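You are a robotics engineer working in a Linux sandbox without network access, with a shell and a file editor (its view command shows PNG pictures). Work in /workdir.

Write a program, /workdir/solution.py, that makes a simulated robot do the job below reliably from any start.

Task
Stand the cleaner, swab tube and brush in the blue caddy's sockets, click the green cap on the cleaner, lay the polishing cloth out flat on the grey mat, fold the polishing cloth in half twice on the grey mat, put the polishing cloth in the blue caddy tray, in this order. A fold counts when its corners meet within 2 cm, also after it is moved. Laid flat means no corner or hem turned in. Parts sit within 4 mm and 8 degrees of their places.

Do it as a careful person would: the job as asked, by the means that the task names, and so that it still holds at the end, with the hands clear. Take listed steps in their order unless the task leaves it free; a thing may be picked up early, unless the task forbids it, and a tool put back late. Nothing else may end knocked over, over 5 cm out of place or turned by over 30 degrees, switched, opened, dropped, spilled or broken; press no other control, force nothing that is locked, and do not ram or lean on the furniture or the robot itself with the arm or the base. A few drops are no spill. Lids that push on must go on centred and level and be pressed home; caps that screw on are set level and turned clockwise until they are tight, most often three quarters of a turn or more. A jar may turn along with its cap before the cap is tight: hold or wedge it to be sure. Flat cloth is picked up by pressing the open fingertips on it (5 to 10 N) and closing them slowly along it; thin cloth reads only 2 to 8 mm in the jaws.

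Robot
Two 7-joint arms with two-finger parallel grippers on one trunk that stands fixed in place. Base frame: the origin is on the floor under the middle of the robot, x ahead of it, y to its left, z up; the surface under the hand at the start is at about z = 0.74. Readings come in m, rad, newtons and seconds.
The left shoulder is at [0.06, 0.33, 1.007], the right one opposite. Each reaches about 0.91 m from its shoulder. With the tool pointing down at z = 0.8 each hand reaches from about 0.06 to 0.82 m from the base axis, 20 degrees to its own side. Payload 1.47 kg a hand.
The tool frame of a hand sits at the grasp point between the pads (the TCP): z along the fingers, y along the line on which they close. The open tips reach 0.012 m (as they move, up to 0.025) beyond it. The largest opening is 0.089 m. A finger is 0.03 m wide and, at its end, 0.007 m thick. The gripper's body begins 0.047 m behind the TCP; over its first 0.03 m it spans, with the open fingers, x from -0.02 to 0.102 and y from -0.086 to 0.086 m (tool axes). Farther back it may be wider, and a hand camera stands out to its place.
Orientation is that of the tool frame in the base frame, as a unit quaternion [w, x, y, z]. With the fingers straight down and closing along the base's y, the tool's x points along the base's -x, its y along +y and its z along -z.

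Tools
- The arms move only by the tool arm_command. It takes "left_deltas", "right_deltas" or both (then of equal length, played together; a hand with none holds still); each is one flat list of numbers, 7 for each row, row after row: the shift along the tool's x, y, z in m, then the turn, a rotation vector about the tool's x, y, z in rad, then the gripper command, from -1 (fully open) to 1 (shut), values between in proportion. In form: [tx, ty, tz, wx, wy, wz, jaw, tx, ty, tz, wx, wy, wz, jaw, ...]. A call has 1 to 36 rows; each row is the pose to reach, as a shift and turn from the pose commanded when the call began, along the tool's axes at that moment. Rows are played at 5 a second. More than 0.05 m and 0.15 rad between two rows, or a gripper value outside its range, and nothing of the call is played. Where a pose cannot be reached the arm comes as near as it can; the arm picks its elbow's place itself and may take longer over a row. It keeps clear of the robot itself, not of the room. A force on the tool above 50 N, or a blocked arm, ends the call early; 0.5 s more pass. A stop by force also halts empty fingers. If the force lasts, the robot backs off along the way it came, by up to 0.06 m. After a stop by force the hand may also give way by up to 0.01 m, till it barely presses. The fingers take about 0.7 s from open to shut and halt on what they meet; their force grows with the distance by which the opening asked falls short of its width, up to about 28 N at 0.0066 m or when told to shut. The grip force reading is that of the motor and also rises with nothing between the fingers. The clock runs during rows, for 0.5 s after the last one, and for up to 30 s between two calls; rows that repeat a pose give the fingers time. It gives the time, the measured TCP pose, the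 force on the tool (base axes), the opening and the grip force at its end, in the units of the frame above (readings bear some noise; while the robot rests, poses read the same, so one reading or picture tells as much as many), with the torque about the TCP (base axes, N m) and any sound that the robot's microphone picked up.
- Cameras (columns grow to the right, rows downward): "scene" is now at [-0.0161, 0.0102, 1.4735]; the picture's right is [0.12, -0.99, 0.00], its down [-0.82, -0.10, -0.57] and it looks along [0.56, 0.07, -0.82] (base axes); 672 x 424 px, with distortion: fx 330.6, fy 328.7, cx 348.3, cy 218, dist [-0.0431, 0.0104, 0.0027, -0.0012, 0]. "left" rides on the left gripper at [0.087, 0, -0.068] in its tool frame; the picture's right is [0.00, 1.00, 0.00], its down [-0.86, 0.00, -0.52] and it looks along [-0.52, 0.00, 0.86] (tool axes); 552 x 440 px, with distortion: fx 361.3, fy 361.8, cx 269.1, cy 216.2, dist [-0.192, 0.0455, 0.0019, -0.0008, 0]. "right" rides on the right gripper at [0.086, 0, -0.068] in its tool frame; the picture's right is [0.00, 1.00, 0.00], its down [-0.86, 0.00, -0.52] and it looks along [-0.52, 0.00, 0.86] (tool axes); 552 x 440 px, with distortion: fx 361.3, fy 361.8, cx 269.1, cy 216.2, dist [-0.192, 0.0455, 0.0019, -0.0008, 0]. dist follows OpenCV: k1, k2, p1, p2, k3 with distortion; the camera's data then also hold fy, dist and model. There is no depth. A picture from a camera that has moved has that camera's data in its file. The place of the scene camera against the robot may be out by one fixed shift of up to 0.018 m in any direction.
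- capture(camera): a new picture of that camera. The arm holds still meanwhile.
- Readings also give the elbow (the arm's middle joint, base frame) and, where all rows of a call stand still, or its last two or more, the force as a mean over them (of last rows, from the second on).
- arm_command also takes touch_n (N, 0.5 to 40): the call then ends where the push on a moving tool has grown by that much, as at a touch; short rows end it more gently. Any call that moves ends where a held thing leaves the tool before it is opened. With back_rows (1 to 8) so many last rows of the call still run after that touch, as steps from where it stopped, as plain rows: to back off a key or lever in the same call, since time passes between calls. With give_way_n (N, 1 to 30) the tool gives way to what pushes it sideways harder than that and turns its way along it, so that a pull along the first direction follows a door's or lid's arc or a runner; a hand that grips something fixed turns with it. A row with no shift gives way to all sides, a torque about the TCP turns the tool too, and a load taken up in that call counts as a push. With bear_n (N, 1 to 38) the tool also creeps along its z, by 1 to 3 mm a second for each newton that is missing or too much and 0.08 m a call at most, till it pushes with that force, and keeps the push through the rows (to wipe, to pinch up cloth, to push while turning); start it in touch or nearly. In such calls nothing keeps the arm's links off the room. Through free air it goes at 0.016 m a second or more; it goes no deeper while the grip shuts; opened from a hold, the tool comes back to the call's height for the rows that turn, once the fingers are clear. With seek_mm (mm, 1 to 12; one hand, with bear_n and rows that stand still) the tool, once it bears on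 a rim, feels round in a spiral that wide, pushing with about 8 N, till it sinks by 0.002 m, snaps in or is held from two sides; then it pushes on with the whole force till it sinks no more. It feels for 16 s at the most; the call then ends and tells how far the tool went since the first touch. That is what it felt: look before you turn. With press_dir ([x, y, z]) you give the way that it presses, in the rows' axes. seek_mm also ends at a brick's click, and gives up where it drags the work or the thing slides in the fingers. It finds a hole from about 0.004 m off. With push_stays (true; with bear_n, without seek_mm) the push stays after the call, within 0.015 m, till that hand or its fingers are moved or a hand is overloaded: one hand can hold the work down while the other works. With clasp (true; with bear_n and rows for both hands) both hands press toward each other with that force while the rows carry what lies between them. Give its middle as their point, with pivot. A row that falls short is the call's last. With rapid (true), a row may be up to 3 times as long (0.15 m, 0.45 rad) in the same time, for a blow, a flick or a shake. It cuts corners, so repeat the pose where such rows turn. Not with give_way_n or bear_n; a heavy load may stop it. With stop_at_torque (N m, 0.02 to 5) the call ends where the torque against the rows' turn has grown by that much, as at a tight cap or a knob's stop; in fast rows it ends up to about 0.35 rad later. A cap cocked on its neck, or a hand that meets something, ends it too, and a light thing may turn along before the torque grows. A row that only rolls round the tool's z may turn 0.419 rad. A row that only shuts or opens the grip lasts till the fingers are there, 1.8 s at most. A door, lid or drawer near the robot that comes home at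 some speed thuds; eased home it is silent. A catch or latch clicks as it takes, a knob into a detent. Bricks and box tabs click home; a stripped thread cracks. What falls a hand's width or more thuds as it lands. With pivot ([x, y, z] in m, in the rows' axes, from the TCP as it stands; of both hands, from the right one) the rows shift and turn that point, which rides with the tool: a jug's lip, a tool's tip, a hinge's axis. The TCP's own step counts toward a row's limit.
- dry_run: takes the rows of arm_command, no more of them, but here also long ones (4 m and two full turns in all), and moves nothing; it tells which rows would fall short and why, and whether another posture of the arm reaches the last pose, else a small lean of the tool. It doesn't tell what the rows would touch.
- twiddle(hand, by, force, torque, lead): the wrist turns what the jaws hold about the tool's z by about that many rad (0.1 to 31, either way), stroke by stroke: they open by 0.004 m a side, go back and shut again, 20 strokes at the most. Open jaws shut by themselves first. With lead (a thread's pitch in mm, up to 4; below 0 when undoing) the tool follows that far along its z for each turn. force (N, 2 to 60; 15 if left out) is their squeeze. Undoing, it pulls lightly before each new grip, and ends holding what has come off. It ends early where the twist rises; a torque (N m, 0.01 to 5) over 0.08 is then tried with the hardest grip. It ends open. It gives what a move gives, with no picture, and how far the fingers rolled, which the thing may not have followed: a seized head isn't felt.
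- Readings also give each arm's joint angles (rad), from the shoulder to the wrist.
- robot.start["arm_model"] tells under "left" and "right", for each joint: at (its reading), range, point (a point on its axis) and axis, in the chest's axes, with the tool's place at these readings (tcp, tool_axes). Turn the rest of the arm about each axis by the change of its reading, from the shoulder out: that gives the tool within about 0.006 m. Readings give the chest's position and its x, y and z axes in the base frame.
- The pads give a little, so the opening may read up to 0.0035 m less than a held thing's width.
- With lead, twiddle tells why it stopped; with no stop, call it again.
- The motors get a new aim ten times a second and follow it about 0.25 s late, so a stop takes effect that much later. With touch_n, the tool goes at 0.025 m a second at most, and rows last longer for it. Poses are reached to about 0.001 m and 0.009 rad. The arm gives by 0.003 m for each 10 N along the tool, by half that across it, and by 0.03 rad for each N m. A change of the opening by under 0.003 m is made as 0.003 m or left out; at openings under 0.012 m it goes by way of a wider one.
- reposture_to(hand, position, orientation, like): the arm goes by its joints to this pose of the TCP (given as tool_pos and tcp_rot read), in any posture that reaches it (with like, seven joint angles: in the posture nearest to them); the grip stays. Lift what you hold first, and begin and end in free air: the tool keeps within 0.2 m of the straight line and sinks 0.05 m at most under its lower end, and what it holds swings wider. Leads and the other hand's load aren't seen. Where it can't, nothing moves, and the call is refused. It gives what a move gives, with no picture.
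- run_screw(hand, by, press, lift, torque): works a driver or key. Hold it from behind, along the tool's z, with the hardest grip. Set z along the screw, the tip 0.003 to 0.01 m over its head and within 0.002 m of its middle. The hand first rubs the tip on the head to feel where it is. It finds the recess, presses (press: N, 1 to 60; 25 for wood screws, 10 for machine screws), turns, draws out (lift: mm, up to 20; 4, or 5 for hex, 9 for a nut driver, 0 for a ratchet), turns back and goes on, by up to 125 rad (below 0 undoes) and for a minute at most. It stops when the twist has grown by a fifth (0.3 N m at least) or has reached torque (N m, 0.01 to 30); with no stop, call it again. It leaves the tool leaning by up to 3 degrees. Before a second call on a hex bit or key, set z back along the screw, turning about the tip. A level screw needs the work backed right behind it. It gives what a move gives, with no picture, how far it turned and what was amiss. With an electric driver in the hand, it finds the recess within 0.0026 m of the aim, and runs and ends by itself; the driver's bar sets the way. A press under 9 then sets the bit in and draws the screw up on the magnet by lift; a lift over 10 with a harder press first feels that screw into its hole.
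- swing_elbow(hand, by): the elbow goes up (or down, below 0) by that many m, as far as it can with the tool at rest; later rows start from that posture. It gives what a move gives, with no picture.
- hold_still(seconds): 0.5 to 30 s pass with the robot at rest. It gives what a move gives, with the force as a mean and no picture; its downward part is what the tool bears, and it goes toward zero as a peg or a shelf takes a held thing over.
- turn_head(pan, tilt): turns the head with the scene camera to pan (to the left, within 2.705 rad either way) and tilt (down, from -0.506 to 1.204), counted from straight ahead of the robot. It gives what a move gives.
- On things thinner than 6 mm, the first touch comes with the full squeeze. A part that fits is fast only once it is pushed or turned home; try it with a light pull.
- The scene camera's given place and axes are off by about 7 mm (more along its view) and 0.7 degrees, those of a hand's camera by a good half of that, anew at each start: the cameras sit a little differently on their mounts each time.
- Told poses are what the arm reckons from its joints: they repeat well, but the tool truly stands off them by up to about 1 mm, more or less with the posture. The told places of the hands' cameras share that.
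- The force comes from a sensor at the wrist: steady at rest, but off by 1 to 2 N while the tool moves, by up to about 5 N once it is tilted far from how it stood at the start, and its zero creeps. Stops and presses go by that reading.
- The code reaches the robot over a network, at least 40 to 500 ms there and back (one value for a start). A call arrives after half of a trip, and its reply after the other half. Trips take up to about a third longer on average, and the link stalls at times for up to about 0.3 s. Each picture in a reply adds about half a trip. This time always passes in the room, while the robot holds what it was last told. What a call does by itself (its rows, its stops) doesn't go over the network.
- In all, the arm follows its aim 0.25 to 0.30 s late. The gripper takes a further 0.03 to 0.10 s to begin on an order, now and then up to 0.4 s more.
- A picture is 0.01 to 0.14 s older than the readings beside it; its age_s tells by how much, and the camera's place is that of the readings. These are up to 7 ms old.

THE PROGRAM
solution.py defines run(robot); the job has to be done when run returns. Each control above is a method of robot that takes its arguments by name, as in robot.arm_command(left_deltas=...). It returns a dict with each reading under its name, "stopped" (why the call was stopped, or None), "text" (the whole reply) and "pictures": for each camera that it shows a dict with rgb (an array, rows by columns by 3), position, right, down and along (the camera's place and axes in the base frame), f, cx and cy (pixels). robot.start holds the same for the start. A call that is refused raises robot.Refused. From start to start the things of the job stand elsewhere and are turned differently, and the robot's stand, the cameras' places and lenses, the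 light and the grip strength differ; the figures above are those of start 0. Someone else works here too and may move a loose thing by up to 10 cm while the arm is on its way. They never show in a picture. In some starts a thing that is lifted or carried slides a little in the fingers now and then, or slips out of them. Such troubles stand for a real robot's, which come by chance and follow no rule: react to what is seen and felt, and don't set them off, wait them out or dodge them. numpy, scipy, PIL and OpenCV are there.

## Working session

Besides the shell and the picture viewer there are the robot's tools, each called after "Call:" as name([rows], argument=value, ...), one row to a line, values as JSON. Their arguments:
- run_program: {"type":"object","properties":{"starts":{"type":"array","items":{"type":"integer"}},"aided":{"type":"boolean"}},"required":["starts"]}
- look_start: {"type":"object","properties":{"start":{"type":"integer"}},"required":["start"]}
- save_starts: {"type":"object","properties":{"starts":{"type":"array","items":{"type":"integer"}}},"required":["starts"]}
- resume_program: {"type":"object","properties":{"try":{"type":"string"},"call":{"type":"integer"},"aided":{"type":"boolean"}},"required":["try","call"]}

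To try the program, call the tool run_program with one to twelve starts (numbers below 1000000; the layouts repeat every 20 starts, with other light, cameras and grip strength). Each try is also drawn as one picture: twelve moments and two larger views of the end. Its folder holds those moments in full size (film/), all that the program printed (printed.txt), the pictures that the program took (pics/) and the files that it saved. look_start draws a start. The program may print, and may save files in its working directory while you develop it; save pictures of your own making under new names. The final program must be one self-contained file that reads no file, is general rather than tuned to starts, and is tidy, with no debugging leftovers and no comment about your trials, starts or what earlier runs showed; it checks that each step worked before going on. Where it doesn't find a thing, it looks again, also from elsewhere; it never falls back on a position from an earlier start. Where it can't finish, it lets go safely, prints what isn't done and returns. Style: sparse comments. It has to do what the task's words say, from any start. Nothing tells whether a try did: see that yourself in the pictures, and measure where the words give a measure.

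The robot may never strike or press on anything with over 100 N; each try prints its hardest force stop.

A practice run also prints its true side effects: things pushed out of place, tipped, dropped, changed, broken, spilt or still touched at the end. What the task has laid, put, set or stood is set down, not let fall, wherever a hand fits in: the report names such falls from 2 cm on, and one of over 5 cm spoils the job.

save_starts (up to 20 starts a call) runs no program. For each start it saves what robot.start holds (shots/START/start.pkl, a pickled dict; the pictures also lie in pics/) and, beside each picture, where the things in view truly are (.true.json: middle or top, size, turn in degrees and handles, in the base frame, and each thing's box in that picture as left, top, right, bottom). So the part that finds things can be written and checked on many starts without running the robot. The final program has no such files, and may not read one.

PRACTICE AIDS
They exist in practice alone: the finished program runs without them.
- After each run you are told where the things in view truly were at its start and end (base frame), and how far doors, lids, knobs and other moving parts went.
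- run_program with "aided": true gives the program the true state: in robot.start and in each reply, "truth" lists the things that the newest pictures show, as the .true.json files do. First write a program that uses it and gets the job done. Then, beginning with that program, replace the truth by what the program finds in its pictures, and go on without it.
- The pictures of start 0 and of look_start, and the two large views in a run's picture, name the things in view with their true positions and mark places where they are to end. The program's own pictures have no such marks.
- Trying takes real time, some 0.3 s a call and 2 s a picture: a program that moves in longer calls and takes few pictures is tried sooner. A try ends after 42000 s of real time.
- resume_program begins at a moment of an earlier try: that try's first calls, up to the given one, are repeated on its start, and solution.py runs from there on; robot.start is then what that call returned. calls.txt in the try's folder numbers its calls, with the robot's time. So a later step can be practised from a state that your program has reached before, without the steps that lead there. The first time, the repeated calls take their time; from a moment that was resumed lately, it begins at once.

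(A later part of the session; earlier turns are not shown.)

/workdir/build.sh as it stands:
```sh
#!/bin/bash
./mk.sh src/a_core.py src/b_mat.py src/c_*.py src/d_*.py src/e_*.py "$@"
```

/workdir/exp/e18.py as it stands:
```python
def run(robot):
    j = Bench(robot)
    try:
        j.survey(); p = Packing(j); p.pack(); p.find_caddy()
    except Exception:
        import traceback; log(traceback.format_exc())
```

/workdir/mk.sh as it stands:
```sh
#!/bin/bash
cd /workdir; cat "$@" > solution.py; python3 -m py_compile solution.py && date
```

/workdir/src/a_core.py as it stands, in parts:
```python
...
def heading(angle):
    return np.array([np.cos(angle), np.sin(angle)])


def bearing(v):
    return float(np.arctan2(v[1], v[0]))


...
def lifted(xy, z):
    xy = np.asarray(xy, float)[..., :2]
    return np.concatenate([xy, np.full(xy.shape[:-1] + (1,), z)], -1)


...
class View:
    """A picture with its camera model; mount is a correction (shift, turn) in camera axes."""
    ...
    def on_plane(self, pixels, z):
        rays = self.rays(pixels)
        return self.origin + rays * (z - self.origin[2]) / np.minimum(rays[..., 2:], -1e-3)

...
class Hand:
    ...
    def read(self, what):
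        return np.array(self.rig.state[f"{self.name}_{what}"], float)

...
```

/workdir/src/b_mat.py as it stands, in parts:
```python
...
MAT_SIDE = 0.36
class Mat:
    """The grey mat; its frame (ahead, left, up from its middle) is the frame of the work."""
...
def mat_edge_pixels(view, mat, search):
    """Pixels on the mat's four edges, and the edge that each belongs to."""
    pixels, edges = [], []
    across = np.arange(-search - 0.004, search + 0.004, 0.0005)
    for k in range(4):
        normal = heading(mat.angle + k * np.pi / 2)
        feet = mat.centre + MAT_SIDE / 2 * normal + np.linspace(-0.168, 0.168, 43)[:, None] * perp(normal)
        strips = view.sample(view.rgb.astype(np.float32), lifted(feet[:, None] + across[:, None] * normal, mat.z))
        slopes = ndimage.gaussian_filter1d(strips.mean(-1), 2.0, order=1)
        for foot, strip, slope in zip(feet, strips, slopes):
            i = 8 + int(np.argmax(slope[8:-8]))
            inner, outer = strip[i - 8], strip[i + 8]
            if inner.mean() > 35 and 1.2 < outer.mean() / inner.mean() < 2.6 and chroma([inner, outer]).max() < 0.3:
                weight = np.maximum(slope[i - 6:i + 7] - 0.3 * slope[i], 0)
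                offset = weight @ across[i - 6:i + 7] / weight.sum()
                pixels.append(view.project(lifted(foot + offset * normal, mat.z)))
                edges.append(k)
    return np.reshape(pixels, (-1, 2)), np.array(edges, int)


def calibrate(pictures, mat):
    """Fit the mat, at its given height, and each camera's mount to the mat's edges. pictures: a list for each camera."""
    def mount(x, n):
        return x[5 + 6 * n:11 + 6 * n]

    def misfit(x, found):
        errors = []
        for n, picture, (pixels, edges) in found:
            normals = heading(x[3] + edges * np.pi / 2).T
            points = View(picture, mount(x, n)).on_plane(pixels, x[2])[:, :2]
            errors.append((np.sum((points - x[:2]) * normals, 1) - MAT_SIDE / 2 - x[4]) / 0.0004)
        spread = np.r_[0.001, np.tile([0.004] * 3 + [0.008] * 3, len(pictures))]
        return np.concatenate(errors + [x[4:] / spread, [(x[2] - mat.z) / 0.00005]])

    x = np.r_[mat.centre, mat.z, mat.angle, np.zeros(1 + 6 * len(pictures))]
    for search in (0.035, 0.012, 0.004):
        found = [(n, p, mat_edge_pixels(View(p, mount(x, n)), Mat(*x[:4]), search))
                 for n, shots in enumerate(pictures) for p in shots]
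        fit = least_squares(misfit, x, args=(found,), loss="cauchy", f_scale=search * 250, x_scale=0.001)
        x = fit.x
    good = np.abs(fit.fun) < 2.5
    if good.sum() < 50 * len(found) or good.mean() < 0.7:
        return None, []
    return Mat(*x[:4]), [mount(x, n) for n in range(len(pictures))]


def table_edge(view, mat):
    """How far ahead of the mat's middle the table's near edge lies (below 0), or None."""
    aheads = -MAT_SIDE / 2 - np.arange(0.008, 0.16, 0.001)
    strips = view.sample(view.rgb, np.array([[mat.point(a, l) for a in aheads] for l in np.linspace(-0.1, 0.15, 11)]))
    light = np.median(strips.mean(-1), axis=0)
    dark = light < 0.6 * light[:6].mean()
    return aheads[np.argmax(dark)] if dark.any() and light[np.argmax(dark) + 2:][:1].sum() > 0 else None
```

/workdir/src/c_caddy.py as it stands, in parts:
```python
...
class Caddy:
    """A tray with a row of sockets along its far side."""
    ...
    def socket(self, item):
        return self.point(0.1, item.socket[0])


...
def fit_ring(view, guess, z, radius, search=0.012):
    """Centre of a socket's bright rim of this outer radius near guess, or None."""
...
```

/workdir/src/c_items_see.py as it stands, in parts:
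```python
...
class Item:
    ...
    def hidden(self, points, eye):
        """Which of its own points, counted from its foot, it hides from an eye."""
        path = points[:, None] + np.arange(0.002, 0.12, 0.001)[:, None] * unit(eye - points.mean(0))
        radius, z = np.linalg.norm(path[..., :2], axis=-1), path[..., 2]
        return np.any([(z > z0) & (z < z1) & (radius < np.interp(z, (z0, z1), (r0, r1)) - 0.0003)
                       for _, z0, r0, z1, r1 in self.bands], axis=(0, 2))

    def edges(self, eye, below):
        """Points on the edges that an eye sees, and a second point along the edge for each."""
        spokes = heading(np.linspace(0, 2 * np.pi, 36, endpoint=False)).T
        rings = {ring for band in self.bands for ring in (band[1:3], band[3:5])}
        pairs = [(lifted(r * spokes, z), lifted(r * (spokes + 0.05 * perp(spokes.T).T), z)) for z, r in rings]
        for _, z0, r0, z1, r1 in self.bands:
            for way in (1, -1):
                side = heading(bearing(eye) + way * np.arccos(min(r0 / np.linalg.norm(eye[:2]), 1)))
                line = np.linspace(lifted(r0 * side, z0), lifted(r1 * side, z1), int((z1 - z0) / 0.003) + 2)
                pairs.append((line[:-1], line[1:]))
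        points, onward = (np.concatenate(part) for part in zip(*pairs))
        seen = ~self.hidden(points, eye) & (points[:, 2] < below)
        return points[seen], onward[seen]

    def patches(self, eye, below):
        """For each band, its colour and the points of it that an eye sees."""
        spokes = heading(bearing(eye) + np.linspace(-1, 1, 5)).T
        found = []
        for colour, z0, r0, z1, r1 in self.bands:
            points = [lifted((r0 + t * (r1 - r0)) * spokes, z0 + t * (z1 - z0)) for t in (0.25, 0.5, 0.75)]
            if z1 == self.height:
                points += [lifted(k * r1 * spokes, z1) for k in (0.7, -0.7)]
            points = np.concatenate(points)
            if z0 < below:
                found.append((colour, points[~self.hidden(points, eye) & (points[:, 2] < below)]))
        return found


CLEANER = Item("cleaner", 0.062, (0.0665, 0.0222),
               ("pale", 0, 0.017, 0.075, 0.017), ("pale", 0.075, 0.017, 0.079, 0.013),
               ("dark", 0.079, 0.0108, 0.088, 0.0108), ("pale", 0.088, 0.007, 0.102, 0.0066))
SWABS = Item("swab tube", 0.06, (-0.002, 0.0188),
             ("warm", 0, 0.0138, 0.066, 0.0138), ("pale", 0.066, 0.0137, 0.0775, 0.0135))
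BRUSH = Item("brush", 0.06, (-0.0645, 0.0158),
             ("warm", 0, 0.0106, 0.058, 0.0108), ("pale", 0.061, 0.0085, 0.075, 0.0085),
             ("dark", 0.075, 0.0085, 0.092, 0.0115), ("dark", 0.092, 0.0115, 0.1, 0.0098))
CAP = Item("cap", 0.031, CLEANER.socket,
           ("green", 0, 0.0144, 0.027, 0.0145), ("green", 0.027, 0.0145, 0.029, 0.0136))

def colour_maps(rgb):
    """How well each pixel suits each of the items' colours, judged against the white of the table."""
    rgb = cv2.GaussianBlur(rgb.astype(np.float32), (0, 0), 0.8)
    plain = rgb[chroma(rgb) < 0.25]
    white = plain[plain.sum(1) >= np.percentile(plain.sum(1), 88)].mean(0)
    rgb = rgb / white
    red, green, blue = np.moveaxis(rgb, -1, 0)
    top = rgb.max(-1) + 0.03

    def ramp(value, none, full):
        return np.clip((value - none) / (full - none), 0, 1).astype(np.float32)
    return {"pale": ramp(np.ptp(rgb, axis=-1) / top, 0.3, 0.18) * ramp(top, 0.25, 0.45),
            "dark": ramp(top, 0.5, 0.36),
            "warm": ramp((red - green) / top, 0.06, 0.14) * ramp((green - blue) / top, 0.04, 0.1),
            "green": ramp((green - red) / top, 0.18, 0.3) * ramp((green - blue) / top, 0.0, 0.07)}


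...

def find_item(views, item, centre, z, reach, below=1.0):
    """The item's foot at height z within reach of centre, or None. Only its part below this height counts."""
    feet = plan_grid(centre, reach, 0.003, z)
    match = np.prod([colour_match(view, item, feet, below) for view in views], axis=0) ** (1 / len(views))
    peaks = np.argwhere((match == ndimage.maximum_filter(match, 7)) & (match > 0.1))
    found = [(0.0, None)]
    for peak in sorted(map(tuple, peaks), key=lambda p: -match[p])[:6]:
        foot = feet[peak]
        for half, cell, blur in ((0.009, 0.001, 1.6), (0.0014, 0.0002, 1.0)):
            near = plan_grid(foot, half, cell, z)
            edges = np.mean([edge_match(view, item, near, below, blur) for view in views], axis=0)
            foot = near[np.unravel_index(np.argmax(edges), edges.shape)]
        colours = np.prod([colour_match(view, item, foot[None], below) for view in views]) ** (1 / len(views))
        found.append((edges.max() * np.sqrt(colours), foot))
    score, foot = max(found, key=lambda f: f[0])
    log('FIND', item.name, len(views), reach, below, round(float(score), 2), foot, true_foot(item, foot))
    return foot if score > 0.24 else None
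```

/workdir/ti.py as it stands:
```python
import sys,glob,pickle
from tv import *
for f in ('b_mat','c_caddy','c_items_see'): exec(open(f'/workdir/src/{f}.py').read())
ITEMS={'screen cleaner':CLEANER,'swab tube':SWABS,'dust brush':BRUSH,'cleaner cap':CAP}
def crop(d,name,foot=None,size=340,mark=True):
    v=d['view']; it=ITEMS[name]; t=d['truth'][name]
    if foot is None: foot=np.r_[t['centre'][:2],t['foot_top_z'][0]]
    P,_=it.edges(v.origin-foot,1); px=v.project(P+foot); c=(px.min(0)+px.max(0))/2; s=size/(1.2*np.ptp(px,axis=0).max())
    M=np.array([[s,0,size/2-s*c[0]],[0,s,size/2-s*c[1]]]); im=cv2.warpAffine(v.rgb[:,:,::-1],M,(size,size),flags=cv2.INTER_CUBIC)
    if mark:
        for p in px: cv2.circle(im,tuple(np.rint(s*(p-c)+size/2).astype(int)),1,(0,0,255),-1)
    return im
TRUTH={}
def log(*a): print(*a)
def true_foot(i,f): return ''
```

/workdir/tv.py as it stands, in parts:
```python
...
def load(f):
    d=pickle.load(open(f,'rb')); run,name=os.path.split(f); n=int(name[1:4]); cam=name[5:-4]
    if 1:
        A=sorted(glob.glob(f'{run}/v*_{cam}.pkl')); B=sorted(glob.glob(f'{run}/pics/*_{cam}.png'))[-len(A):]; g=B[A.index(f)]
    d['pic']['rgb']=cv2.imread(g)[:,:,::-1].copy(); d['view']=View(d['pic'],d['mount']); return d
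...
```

View /workdir/tmp/m.png

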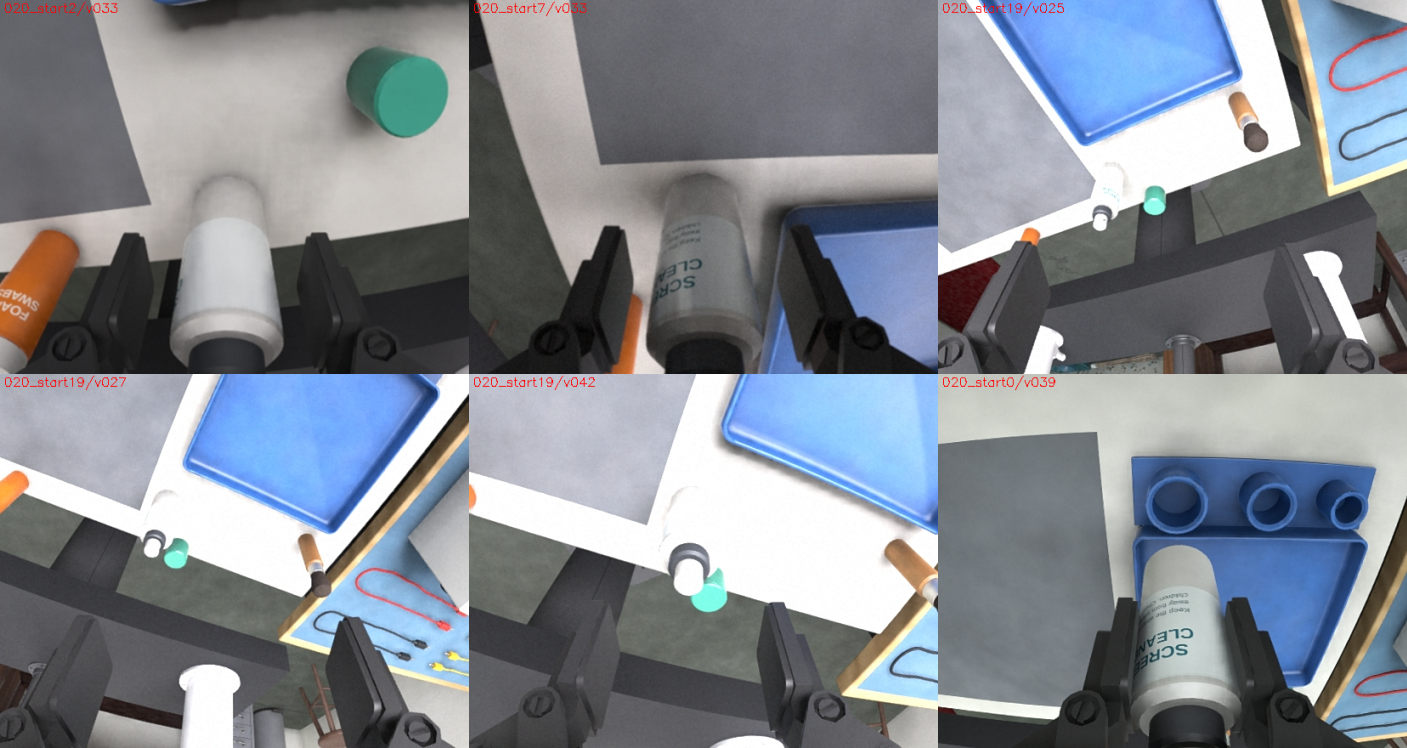

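```bash
cd /workdir && python - <<'E'
s=open('src/b_mat.py').read()
i=s.index('    def mount(x, n):'); j=s.index('def table_edge')
s=s[:i]+'''    def mount(x, n):
        return x[4 + 6 * n:10 + 6 * n]

    def misfit(x, found):
        errors = []
        for n, picture, (pixels, edges) in found:
            normals = heading(x[2] + edges * np.pi / 2).T
            points = View(picture, mount(x, n)).on_plane(pixels, mat.z)[:, :2]
            errors.append((np.sum((points - x[:2]) * normals, 1) - MAT_SIDE / 2 - x[3]) / 0.0004)
        spread = np.r_[0.001, np.tile([0.004] * 3 + [0.008] * 3, len(pictures))]
        return np.concatenate(errors + [x[3:] / spread])

    x = np.r_[mat.centre, mat.angle, np.zeros(1 + 6 * len(pictures))]
    for search in (0.035, 0.012, 0.004):
        found = [(n, p, mat_edge_pixels(View(p, mount(x, n)), Mat(*x[:2], mat.z, x[2]), search))
                 for n, shots in enumerate(pictures) for p in shots]
        fit = least_squares(misfit, x, args=(found,), loss="cauchy", f_scale=search * 250, x_scale=0.001)
        x = fit.x
    good = np.abs(fit.fun) < 2.5
    log('CAL', good.sum() / len(found), good.mean(), np.median(np.abs(fit.fun)))
    if good.sum() < 40 * len(found) or good.mean() < 0.6:
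        return None, []
    return Mat(*x[:2], mat.z, x[2]), [mount(x, n) for n in range(len(pictures))]


'''+s[j:]
s=s.replace("1.2 < outer.mean() / inner.mean() < 2.6","1.1 < outer.mean() / inner.mean() < 2.6")
open('src/b_mat.py','w').write(s)
s=open('src/c_items_see.py').read()
s=s.replace('''("pale", 0, 0.017, 0.075, 0.017), ("pale", 0.075''','''("pale", 0, 0.017, 0.031, 0.017), ("pale", 0.031, 0.017, 0.075, 0.017), ("pale", 0.075''')
s=s.replace('''    top = rgb.max(-1) + 0.03
''','''    top = rgb.max(-1) + 0.03
    glare = 1.5 if white.max() > 248 else 1.0
''').replace('ramp(top, 0.25, 0.45)','ramp(top, 0.15, 0.3)').replace('ramp(top, 0.5, 0.36)','ramp(top / glare, 0.5, 0.36)')
s=s.replace("((0.009, 0.001, 1.6), (0.0014","((min(reach, 0.009), 0.001, 1.6), (0.0014")
open('src/c_items_see.py','w').write(s)
E
cat > tmp/det3.py <<'E'
from ti import *
import ti,re
from multiprocessing import Pool
np.set_printoptions(precision=1,suppress=True,linewidth=200)
def work(run):
    L=[]; ti.log=lambda *a: L.append(a)
    txt=open(run+'/log.txt').read()
    n0=int(re.search(r'\[(\d+)\] MAT',txt).group(1)); z=float(re.search(r'TOUCH ([\d.]+)',txt).group(1))
    shots=[[load(f)['view'].picture for f in sorted(glob.glob(f'{run}/v*_{c}.pkl')) if 5<int(f.split('/v')[1][:3])<=n0] for c in ('left','right')]
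    d=load(sorted(glob.glob(run+'/v*_right.pkl'))[-1]); m=d['truth']['grey mat']['top']
    mat,mounts=calibrate(shots,Mat(m[0]+0.004,m[1]-0.004,z,0)); out=[f'{run[9:]} cal {np.array(L[-1][1:])} mat {1000*(mat.centre-m[:2])}']; R=[]
    for n,name,reach,below in re.findall(r'\[(\d+)\] FIND (\w+)(?: tube)? 1 ([\d.]+) ([\d.]+)',txt):
        d=load(f'{run}/v{int(n):03d}_right.pkl'); v=View(d['pic'],mounts[1]); key=[k for k in ITEMS if ITEMS[k].name.startswith(name)][0]; t=d['truth'][key]; it=ITEMS[key]
        foot=np.r_[t['centre'][:2],t['foot_top_z'][0]]; st=d['state']; ax=Rotation.from_quat(np.roll(st['right_tcp_rot'],-1)).as_matrix()
        kind={'1.0':'hover' if foot[2]<0.742 else 'placed','0.04':'low','0.03':'hand'}[below]
        if kind=='placed' and reach=='0.012': kind='nozzle'
        find_item([v],it,foot,foot[2],0.004 if kind=='low' else float(reach),0.08 if kind=='low' else float(below))
        p=L[-1][6]; R.append((run[9:],name,kind,L[-1][5],np.zeros(2)*np.nan if p is None else 1000*((p-foot)@ax)[:2]))
        if kind=='hand' and name!='cap':
            c=Caddy(np.array(d['truth']['cleaning caddy']['centre'][:2]),np.radians(d['truth']['cleaning caddy']['yaw']+90)); r=fit_ring(v,c.socket(it),z+0.032,it.socket[1])
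            R.append((run[9:],name,'ring',1 if r is not None else 0,np.zeros(2)*np.nan if r is None else 1000*(np.r_[r-c.socket(it),0]@ax)[:2]))
    for n,name in re.findall(r'\[(\d+)\] FIND (\w+)(?: tube)? 2',txt)[:4]:
        vs=[View(load(f'{run}/v{k:03d}_right.pkl')['pic'],mounts[1]) for k in (int(n)-2,int(n))]; key=[k for k in ITEMS if ITEMS[k].name.startswith(name)][0]; t=load(f'{run}/v{int(n):03d}_right.pkl')['truth'][key]
        find_item(vs,ITEMS[key],np.array(m[:2])+[-0.147,-0.285],z,0.25); p=L[-1][6]; R.append((run[9:],name,'wide',L[-1][5],np.zeros(2)*np.nan if p is None else 1000*(p[:2]-t['centre'][:2])))
    return out,R
if __name__=='__main__':
    X=Pool(2).map(work,sorted(glob.glob('runs/020_start*'))); R=sum([x[1] for x in X],[])
    for x in X: print(*x[0])
    for kind in ('wide','hover','low','hand','ring','nozzle','placed'):
        for name in ('cleaner','swab','brush','cap'):
            r=list({x[0]:x for x in R[::-1] if x[1]==name and x[2]==kind}.values())
            if r: e=np.array([x[4] for x in r]); print(kind,name,len(r),'min score',sorted([(x[3],x[0]) for x in r])[:2],'med',np.nanmedian(e,0),'sd',np.nanstd(e,0))
E
OMP_NUM_THREADS=1 OPENBLAS_NUM_THREADS=1 python tmp/det3.py
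```

```text
start0 cal [114.9   0.9   0.4] mat [-1.6  1. ]
start10 cal [134.5   1.    0.4] mat [-0.3 -0.7]
start13 cal [137.8   1.    0.4] mat [ 0.5 -0.6]
start14 cal [134.    1.    0.4] mat [0.1 0.7]
start15 cal [134.5   1.    0.4] mat [-0.7  0.3]
start17 cal [131.9   1.    0.3] mat [-0.4  0.7]
start18 cal [134.    0.9   0.7] mat [0.7 0.4]
start19 cal [134.1   1.    0.4] mat [ 0.4 -0.2]
start2 cal [134.1   1.    0.6] mat [-0.3  1.9]
start5 cal [115.9   0.8   0.5] mat [-1.1 -0.6]
start6 cal [121.    0.9   0.4] mat [-0.2  1.3]
start7 cal [111.    0.8   0.6] mat [0.5 0.5]
wide cleaner 12 min score [(0.06, 'start2'), (0.08, 'start6')] med [-202.4   32.1] sd [ 95.6 155.1]
wide swab 12 min score [(0.31, 'start19'), (0.58, 'start10')] med [0.2 0.6] sd [ 21.6 103.5]
wide brush 12 min score [(0.47, 'start7'), (0.48, 'start17')] med [1.3 1. ] sd [1.3 0.7]
wide cap 12 min score [(0.52, 'start7'), (0.56, 'start13')] med [-0.2  0.1] sd [1.2 0.8]
hover cleaner 12 min score [(0.34, 'start19'), (0.35, 'start5')] med [0.1 0.3] sd [1.9 1.9]
hover swab 7 min score [(0.48, 'start13'), (0.52, 'start14')] med [-0.3  0.7] sd [1.3 1. ]
hover brush 7 min score [(0.5, 'start14'), (0.5, 'start17')] med [0.8 0.8] sd [0.8 1.6]
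hover cap 7 min score [(0.41, 'start14'), (0.42, 'start13')] med [-1.6  0.5] sd [2.2 1.4]
low cleaner 11 min score [(0.25, 'start17'), (0.25, 'start6')] med [-0.3  0. ] sd [1.9 2.2]
low swab 7 min score [(0.49, 'start18'), (0.52, 'start5')] med [-0.2  0.8] sd [1.9 1.1]
low brush 7 min score [(0.46, 'start5'), (0.49, 'start17')] med [2.4 0.9] sd [1.5 1.7]
low cap 7 min score [(0.46, 'start5'), (0.52, 'start14')] med [-0.4  0.1] sd [1.2 0.6]
hand cleaner 9 min score [(0.58, 'start6'), (0.61, 'start14')] med [-1. -0.] sd [0.5 0.8]
hand swab 7 min score [(0.62, 'start18'), (0.64, 'start14')] med [-0.4  0.8] sd [1.3 1.1]
hand brush 7 min score [(0.65, 'start18'), (0.67, 'start5')] med [-0.4  0.4] sd [1.1 0.7]
hand cap 7 min score [(0.41, 'start15'), (0.44, 'start13')] med [-0.8  0.4] sd [1.1 1. ]
ring cleaner 9 min score [(1, 'start0'), (1, 'start10')] med [0.7 0.6] sd [0.6 0.8]
ring swab 7 min score [(1, 'start13'), (1, 'start14')] med [1.6 1. ] sd [0.5 1. ]
ring brush 7 min score [(1, 'start13'), (1, 'start14')] med [2.2 1. ] sd [0.9 0.8]
nozzle cleaner 7 min score [(0.0, 'start6'), (0.03, 'start13')] med [0.3 0.2] sd [0.7 0.7]
placed cleaner 7 min score [(0.0, 'start5'), (0.01, 'start6')] med [ 0.4 -0. ] sd [0.8 0.9]
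placed swab 7 min score [(0.3, 'start18'), (0.35, 'start14')] med [-0.4 -0.4] sd [0.8 0.8]
placed brush 7 min score [(0.25, 'start5'), (0.27, 'start13')] med [ 0.8 -0.2] sd [0.6 0.7]
placed cap 6 min score [(0.48, 'start14'), (0.5, 'start5')] med [-0.9 -0.2] sd [0.8 0.5]
```

```bash
cd /workdir && python - <<'E'
s=open('src/c_items_see.py').read()
s=s.replace('''("pale", 0, 0.017, 0.031, 0.017), ("pale", 0.031, 0.017, 0.075, 0.017), ("pale", 0.075''','''("pale", 0, 0.0163, 0.075, 0.017), ("pale", 0.075''')
s=s.replace('("warm", 0, 0.0138,','("warm", 0, 0.0132,').replace('("warm", 0, 0.0106,','("warm", 0, 0.01,').replace('("green", 0, 0.0144,','("green", 0, 0.0137,')
s=s.replace('ramp(top, 0.15, 0.3)','ramp(top, 0.25, 0.45)')
s=s.replace('def edges(self, eye, below)','def edges(self, eye, span)').replace('& (points[:, 2] < below)\n        return points[seen]','& (points[:, 2] >= span[0]) & (points[:, 2] < span[1])\n        return points[seen]')
i=s.index('    def patches'); j=s.index('CLEANER =')
s=s[:i]+'''    def patches(self, eye, span):
        """For each band within the span of heights, its colour and the points of it that an eye sees."""
        spokes = heading(bearing(eye) + np.linspace(-1, 1, 5)).T
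        found = []
        for colour, z0, r0, z1, r1 in self.bands:
            if z0 < span[1] and z1 > span[0]:
                heights = np.linspace(max(z0, span[0]), min(z1, span[1]), 5)[1:4]
                points = [lifted(np.interp(z, (z0, z1), (r0, r1)) * spokes, z) for z in heights]
                if z1 == self.height < span[1]:
                    points += [lifted(k * r1 * spokes, z1) for k in (0.7, -0.7)]
                points = np.concatenate(points)
                found.append((colour, points[~self.hidden(points, eye)]))
        return found


'''+s[j:]
s=s.replace('below=1.0):','span=(0, 1)):').replace(', below',', span').replace('Only its part below this height counts.','Only this span of its height counts.')
s=s.replace('[:6]:','[:10]:')
open('src/c_items_see.py','w').write(s)
s=open('tmp/det3.py').read()
s=s.replace("0.08 if kind=='low' else float(below))","{'low':(0,0.078),'hand':(0,0.03),'hover':(0,1)}.get(kind,(0.03 if name!='cap' else 0,1)))").replace("z+0.032","z+0.0305").replace("    for x in X: print(*x[0])\n","")
open('tmp/det3.py','w').write(s)
E
sed -i 's/(-0.002, 0.0188)/(-0.003, 0.0188)/; s/(-0.0645, 0.0158)/(-0.0655, 0.0158)/' src/c_items_see.py; sed -i 's/it.edges(v.origin-foot,1)/it.edges(v.origin-foot,(0,1))/' ti.py
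OMP_NUM_THREADS=1 OPENBLAS_NUM_THREADS=1 python tmp/det3.py
```

```text
wide cleaner 12 min score [(0.38, 'start7'), (0.42, 'start5')] med [0.  0.2] sd [1.1 0.8]
wide swab 12 min score [(0.3, 'start19'), (0.58, 'start10')] med [0.3 0.6] sd [ 21.4 103.3]
wide brush 12 min score [(0.47, 'start7'), (0.48, 'start17')] med [1.4 1. ] sd [1.3 0.7]
wide cap 12 min score [(0.54, 'start7'), (0.59, 'start13')] med [0.2 0.3] sd [1.2 0.9]
hover cleaner 12 min score [(0.36, 'start19'), (0.36, 'start5')] med [0.4 0.3] sd [1.8 1.9]
hover swab 7 min score [(0.49, 'start13'), (0.51, 'start14')] med [-0.1  0.5] sd [1.4 1. ]
hover brush 7 min score [(0.51, 'start14'), (0.51, 'start17')] med [1.  0.8] sd [0.8 1.5]
hover cap 7 min score [(0.4, 'start14'), (0.42, 'start13')] med [-1.3  0.5] sd [2.1 1.4]
low cleaner 11 min score [(0.34, 'start17'), (0.38, 'start6')] med [0.9 0.1] sd [2.1 2.2]
low swab 7 min score [(0.45, 'start18'), (0.5, 'start5')] med [-0.1  0.9] sd [1.9 1.2]
low brush 7 min score [(0.45, 'start18'), (0.51, 'start13')] med [1.6 0.9] sd [1.5 1.7]
low cap 7 min score [(0.48, 'start18'), (0.5, 'start5')] med [-0.4  0.2] sd [1.2 0.7]
hand cleaner 9 min score [(0.52, 'start18'), (0.56, 'start6')] med [ 0.4 -0.2] sd [0.8 1. ]
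hand swab 7 min score [(0.61, 'start14'), (0.63, 'start13')] med [0.4 1. ] sd [1.3 1.1]
hand brush 7 min score [(0.61, 'start18'), (0.66, 'start14')] med [0.6 0.8] sd [1.2 0.6]
hand cap 7 min score [(0.42, 'start13'), (0.42, 'start15')] med [-0.4  0.4] sd [1.2 1. ]
ring cleaner 9 min score [(1, 'start0'), (1, 'start10')] med [0.  0.4] sd [0.6 0.7]
ring swab 7 min score [(1, 'start13'), (1, 'start14')] med [0. 1.] sd [0.5 1. ]
ring brush 7 min score [(1, 'start13'), (1, 'start14')] med [0.6 1. ] sd [0.9 0.8]
nozzle cleaner 7 min score [(0.58, 'start13'), (0.59, 'start14')] med [ 0.4 -0.2] sd [0.6 0.8]
placed cleaner 7 min score [(0.62, 'start14'), (0.62, 'start18')] med [ 0.4 -0.4] sd [0.8 0.9]
placed swab 7 min score [(0.39, 'start18'), (0.47, 'start14')] med [-0.2 -0.2] sd [0.8 0.7]
placed brush 7 min score [(0.47, 'start5'), (0.49, 'start13')] med [ 0.8 -0.2] sd [0.6 0.7]
placed cap 6 min score [(0.5, 'start14'), (0.51, 'start5')] med [-0.6 -0.1] sd [0.7 0.5]
```

```bash
cd /workdir && python - <<'E'
import pickle,glob,numpy as np
np.set_printoptions(precision=2,suppress=True,linewidth=200)
for run in ('019_start9','019_start10'):
  for f in sorted(glob.glob(f'runs/{run}/v*.pkl')):
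    n=int(f.split('/v')[1][:3])
    if 60<n<105:
        s=pickle.load(open(f,'rb'))['state']; print(run,n,'L',np.array(s['left_tool_pos']),np.array(s['left_joint angles']),np.array(s['left_elbow']),'R',np.array(s['right_tool_pos']),np.array(s['right_elbow']))
d=pickle.load(open('shots/9/start.pkl','rb')); print([j['range'] for j in d['arm_model']['left']['joints']] if 'joints' in d['arm_model']['left'] else d['arm_model']['left'])
E
sed -n 83,108p runs/019_start9/log.txt | grep -v pic | cut -c1-110
```

```text
019_start9 64 L [0.38 0.41 1.02] [ 1.04 -0.98 -0.87  2.3  -0.69  1.6  -0.01] [-0.02  0.54  1.2 ] R [ 0.56 -0.26  0.95] [ 0.14 -0.46  1.26]
019_start9 67 L [0.51 0.24 1.11] [ 1.3  -0.49 -0.84  2.   -0.53  1.23  0.59] [0.07 0.44 1.28] R [ 0.38 -0.34  1.02] [ 0.02 -0.55  1.2 ]
019_start9 75 L [ 0.49 -0.05  1.18] [ 3.06 -0.67 -1.63  1.05 -0.79  1.76  1.09] [0.25 0.29 1.24] R [ 0.45 -0.09  1.08] [ 0.1  -0.39  1.29]
019_start9 80 L [0.48 0.09 1.11] [ 2.19 -0.73 -1.1   1.84 -0.92  1.52  1.15] [0.2  0.45 1.24] R [ 0.38 -0.34  1.02] [ 0.02 -0.55  1.2 ]
019_start9 82 L [ 0.48 -0.05  1.11] [ 2.88 -0.59 -1.6   1.47 -0.88  1.54  1.24] [0.23 0.32 1.25] R [ 0.38 -0.34  1.02] [ 0.02 -0.55  1.2 ]
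019_start9 90 L [ 0.58 -0.01  1.04] [ 2.99 -1.01 -1.57  1.09 -0.97  1.74  1.17] [0.31 0.32 1.16] R [ 0.48 -0.03  1.09] [ 0.1  -0.33  1.3 ]
019_start9 98 L [ 0.57 -0.02  1.04] [ 3.06 -0.97 -1.62  1.08 -1.02  1.77  1.19] [0.31 0.3  1.17] R [0.49 0.02 0.89] [ 0.18 -0.24  1.26]
019_start9 101 L [ 0.56 -0.03  1.06] [ 3.05 -0.92 -1.61  1.13 -1.05  1.74  1.17] [0.3  0.3  1.18] R [0.49 0.02 0.89] [ 0.18 -0.24  1.26]
019_start10 63 L [0.38 0.33 1.02] [ 0.49 -0.59 -0.38  2.38 -0.21  1.32 -0.22] [-0.04  0.41  1.28] R [ 0.57 -0.36  0.95] [ 0.11 -0.33  1.3 ]
019_start10 66 L [0.51 0.14 1.11] [ 0.53 -0.18 -0.07  1.92 -0.16  1.13  0.52] [0.06 0.33 1.3 ] R [ 0.38 -0.44  1.02] [-0.03 -0.33  1.29]
019_start10 73 L [0.49 0.23 0.78] [ 0.41  0.24 -0.18  2.36  0.08  0.55  0.17] [0.17 0.29 1.28] R [ 0.49 -0.06  1.11] [ 0.07 -0.3   1.3 ]
019_start10 83 L [ 0.51 -0.02  1.11] [ 0.59  0.14  0.16  1.55 -0.25  1.23  0.81] [0.13 0.27 1.29] R [ 0.38 -0.44  1.02] [-0.01 -0.28  1.29]
019_start10 89 L [ 0.55 -0.02  1.11] [ 0.58  0.23  0.14  1.44 -0.24  1.24  0.76] [0.15 0.26 1.28] R [ 0.38 -0.44  1.02] [-0.02 -0.28  1.29]
019_start10 96 L [0.49 0.23 0.78] [ 0.23  0.24 -0.    2.35 -0.    0.54  0.23] [0.18 0.3  1.28] R [ 0.49 -0.06  1.11] [ 0.05 -0.27  1.3 ]
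{'at': [1.35961, -0.28868, -0.82484, 2.13663, -0.22445, 1.21231, -2.50577], 'range': [[-3.05433, 3.05433], [-2.02458, 2.05949], [-3.05433, 3.05433], [-0.05236, 3.15905], [-3.05433, 3.05433], [-1.65806, 3.10669], [-3.05433, 3.05433]], 'point': [[0.06, 0.33, 0.0], [0.06, 0.33, 0.0], [0.0425, 0.4115, 0.2809], [0.0874, 0.3862, 0.291], [0.377, 0.1939, 0.2416], [0.377, 0.1939, 0.2416], [0.4381, 0.1488, 0.1446]], 'axis': [[0.0, 0.0, -1.0], [0.9778, 0.2097, 0.0], [0.0597, -0.2783, -0.9586], [0.5159, 0.8308, -0.2091], [-0.7534, 0.5561, 0.3509], [0.5937, 0.8047, -0.0007], [0.0005, 0.0005, 1.0]], 'slides': [False, False, False, False, False, False, False], 'tcp': [0.4381, 0.1487, -0.0052], 'tool_axes': [[-1.0, -0.0002, 0.0005], [-0.0002, 1.0, -0.0005], [-0.0005, -0.0005, -1.0]]}
[71] STOP fell short
[72]   . l t152 r606 [ 0.494 -0.049  1.183  3.148  0.135 -0.13   0.   ] w 0.0027 F [-0.1  0.5 -0.3]   
[72] STOP fell short
[73]   . r t155 r628 [ 0.454 -0.094  1.078 -2.981  0.201  0.002  0.089] w 0.0888 F [ 0.3 -0.8 -0.4]   
[74]   . r t156 r635 [ 0.454 -0.094  1.078 -2.981  0.201  0.002  0.089] w 0.0888 F [ 0.1 -0.8 -0.3]   
[75] SEE tail
[76]   . r t157 r650 [ 0.454 -0.094  1.078 -2.981  0.201  0.002  0.036] w 0.0888 F [ 0.1 -0.8 -0.3]   
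[77]   . r t159 r665 [ 0.454 -0.094  1.078 -2.981  0.201  0.002  0.036] w 0.0357 F [ 0.2 -0.8 -0.2]   
[77] STOP fell short
[78]   . l t162 r678 [ 0.494 -0.048  1.184  3.152  0.135 -0.121  0.04 ] w 0.0399 F [-0.4  3.3 -2.2]   
[79]   . l t165 r684 [ 0.484  0.088  1.109  3.14   0.311 -0.008  0.089] w 0.0888 F [-0.5  1.  -0.5]   
[79]   . r t165 r684 [ 0.382 -0.341  1.022 -2.692 -0.005 -0.007  0.089] w 0.0884 F [ 0.1 -0.8  0.1]   
[81]   . l t168 r691 [ 0.484 -0.054  1.108  3.15   0.305  0.003  0.089] w 0.0888 F [-0.6  0.5 -0.6]   
[82] SEE area 0.0225 0.26 [169. 113.  69. 130.] [180. 131.] z [4. 1. 2. 2.] [(109, 2, [4, 7]), (103, 4, [1, 2]
[82] ACT open
[83]   . l t172 r700 [ 0.576 -0.018  0.773  3.28   0.006  0.     0.036] w 0.0363 F [-0.5 -0.2  0.6]   
[84]   . l t181 r780 [ 0.578 -0.019  0.767  3.286  0.002 -0.006  0.   ] w 0.0067 F [ 0.7 -0.1  7.5] {'bear_n':
[85]   . l t184 r801 [ 0.575 -0.02   0.791  3.284 -0.002 -0.     0.   ] w 0.0036 F [-0.1  0.   0.2]   
[85] PINCH [0.0036]
[86]   . l t186 r816 [ 0.575 -0.019  1.02   3.282  0.002 -0.004  0.   ] w 0.0036 F [ 0.2  0.4 -0.2]   
[86] STOP fell short
[87]   . l t187 r825 [ 0.565 -0.024  1.038  3.272  0.017 -0.011  0.   ] w 0.0036 F [ 0.   0.1 -0.1]   
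[87] STOP fell short
```

```bash
cd /workdir && ls && ls src exp && wc -l src/* && cat build.sh
```

```text
__pycache__
build.sh
exp
mk.sh
pics
runs
shots
solution.py
src
start0
tc.py
ti.py
tmp
tools_k.py
tools_m.py
tools_s.py
tools_v.py
tv.py
exp:
base0.py
e1.py
e10.py
e11.py
e12.py
e13.py
e14.py
e15.py
e16.py
e17.py
e18.py
e2.py
e3.py
e4.py
e5.py
e6.py
e7.py
e8.py
e9.py
items.py
lib1.py
lib2.py
old_cloth.py
res.py

src:
a_core.py
b_mat.py
c_caddy.py
c_cloth_see.py
c_items_see.py
d_bench.py
d_items.py
e_cloth.py
z_dev.py
  235 src/a_core.py
  110 src/b_mat.py
   67 src/c_caddy.py
   94 src/c_cloth_see.py
  124 src/c_items_see.py
   75 src/d_bench.py
  185 src/d_items.py
  375 src/e_cloth.py
   42 src/z_dev.py
 1307 total
#!/bin/bash
./mk.sh src/a_core.py src/b_mat.py src/c_*.py src/d_*.py src/e_*.py "$@"
```

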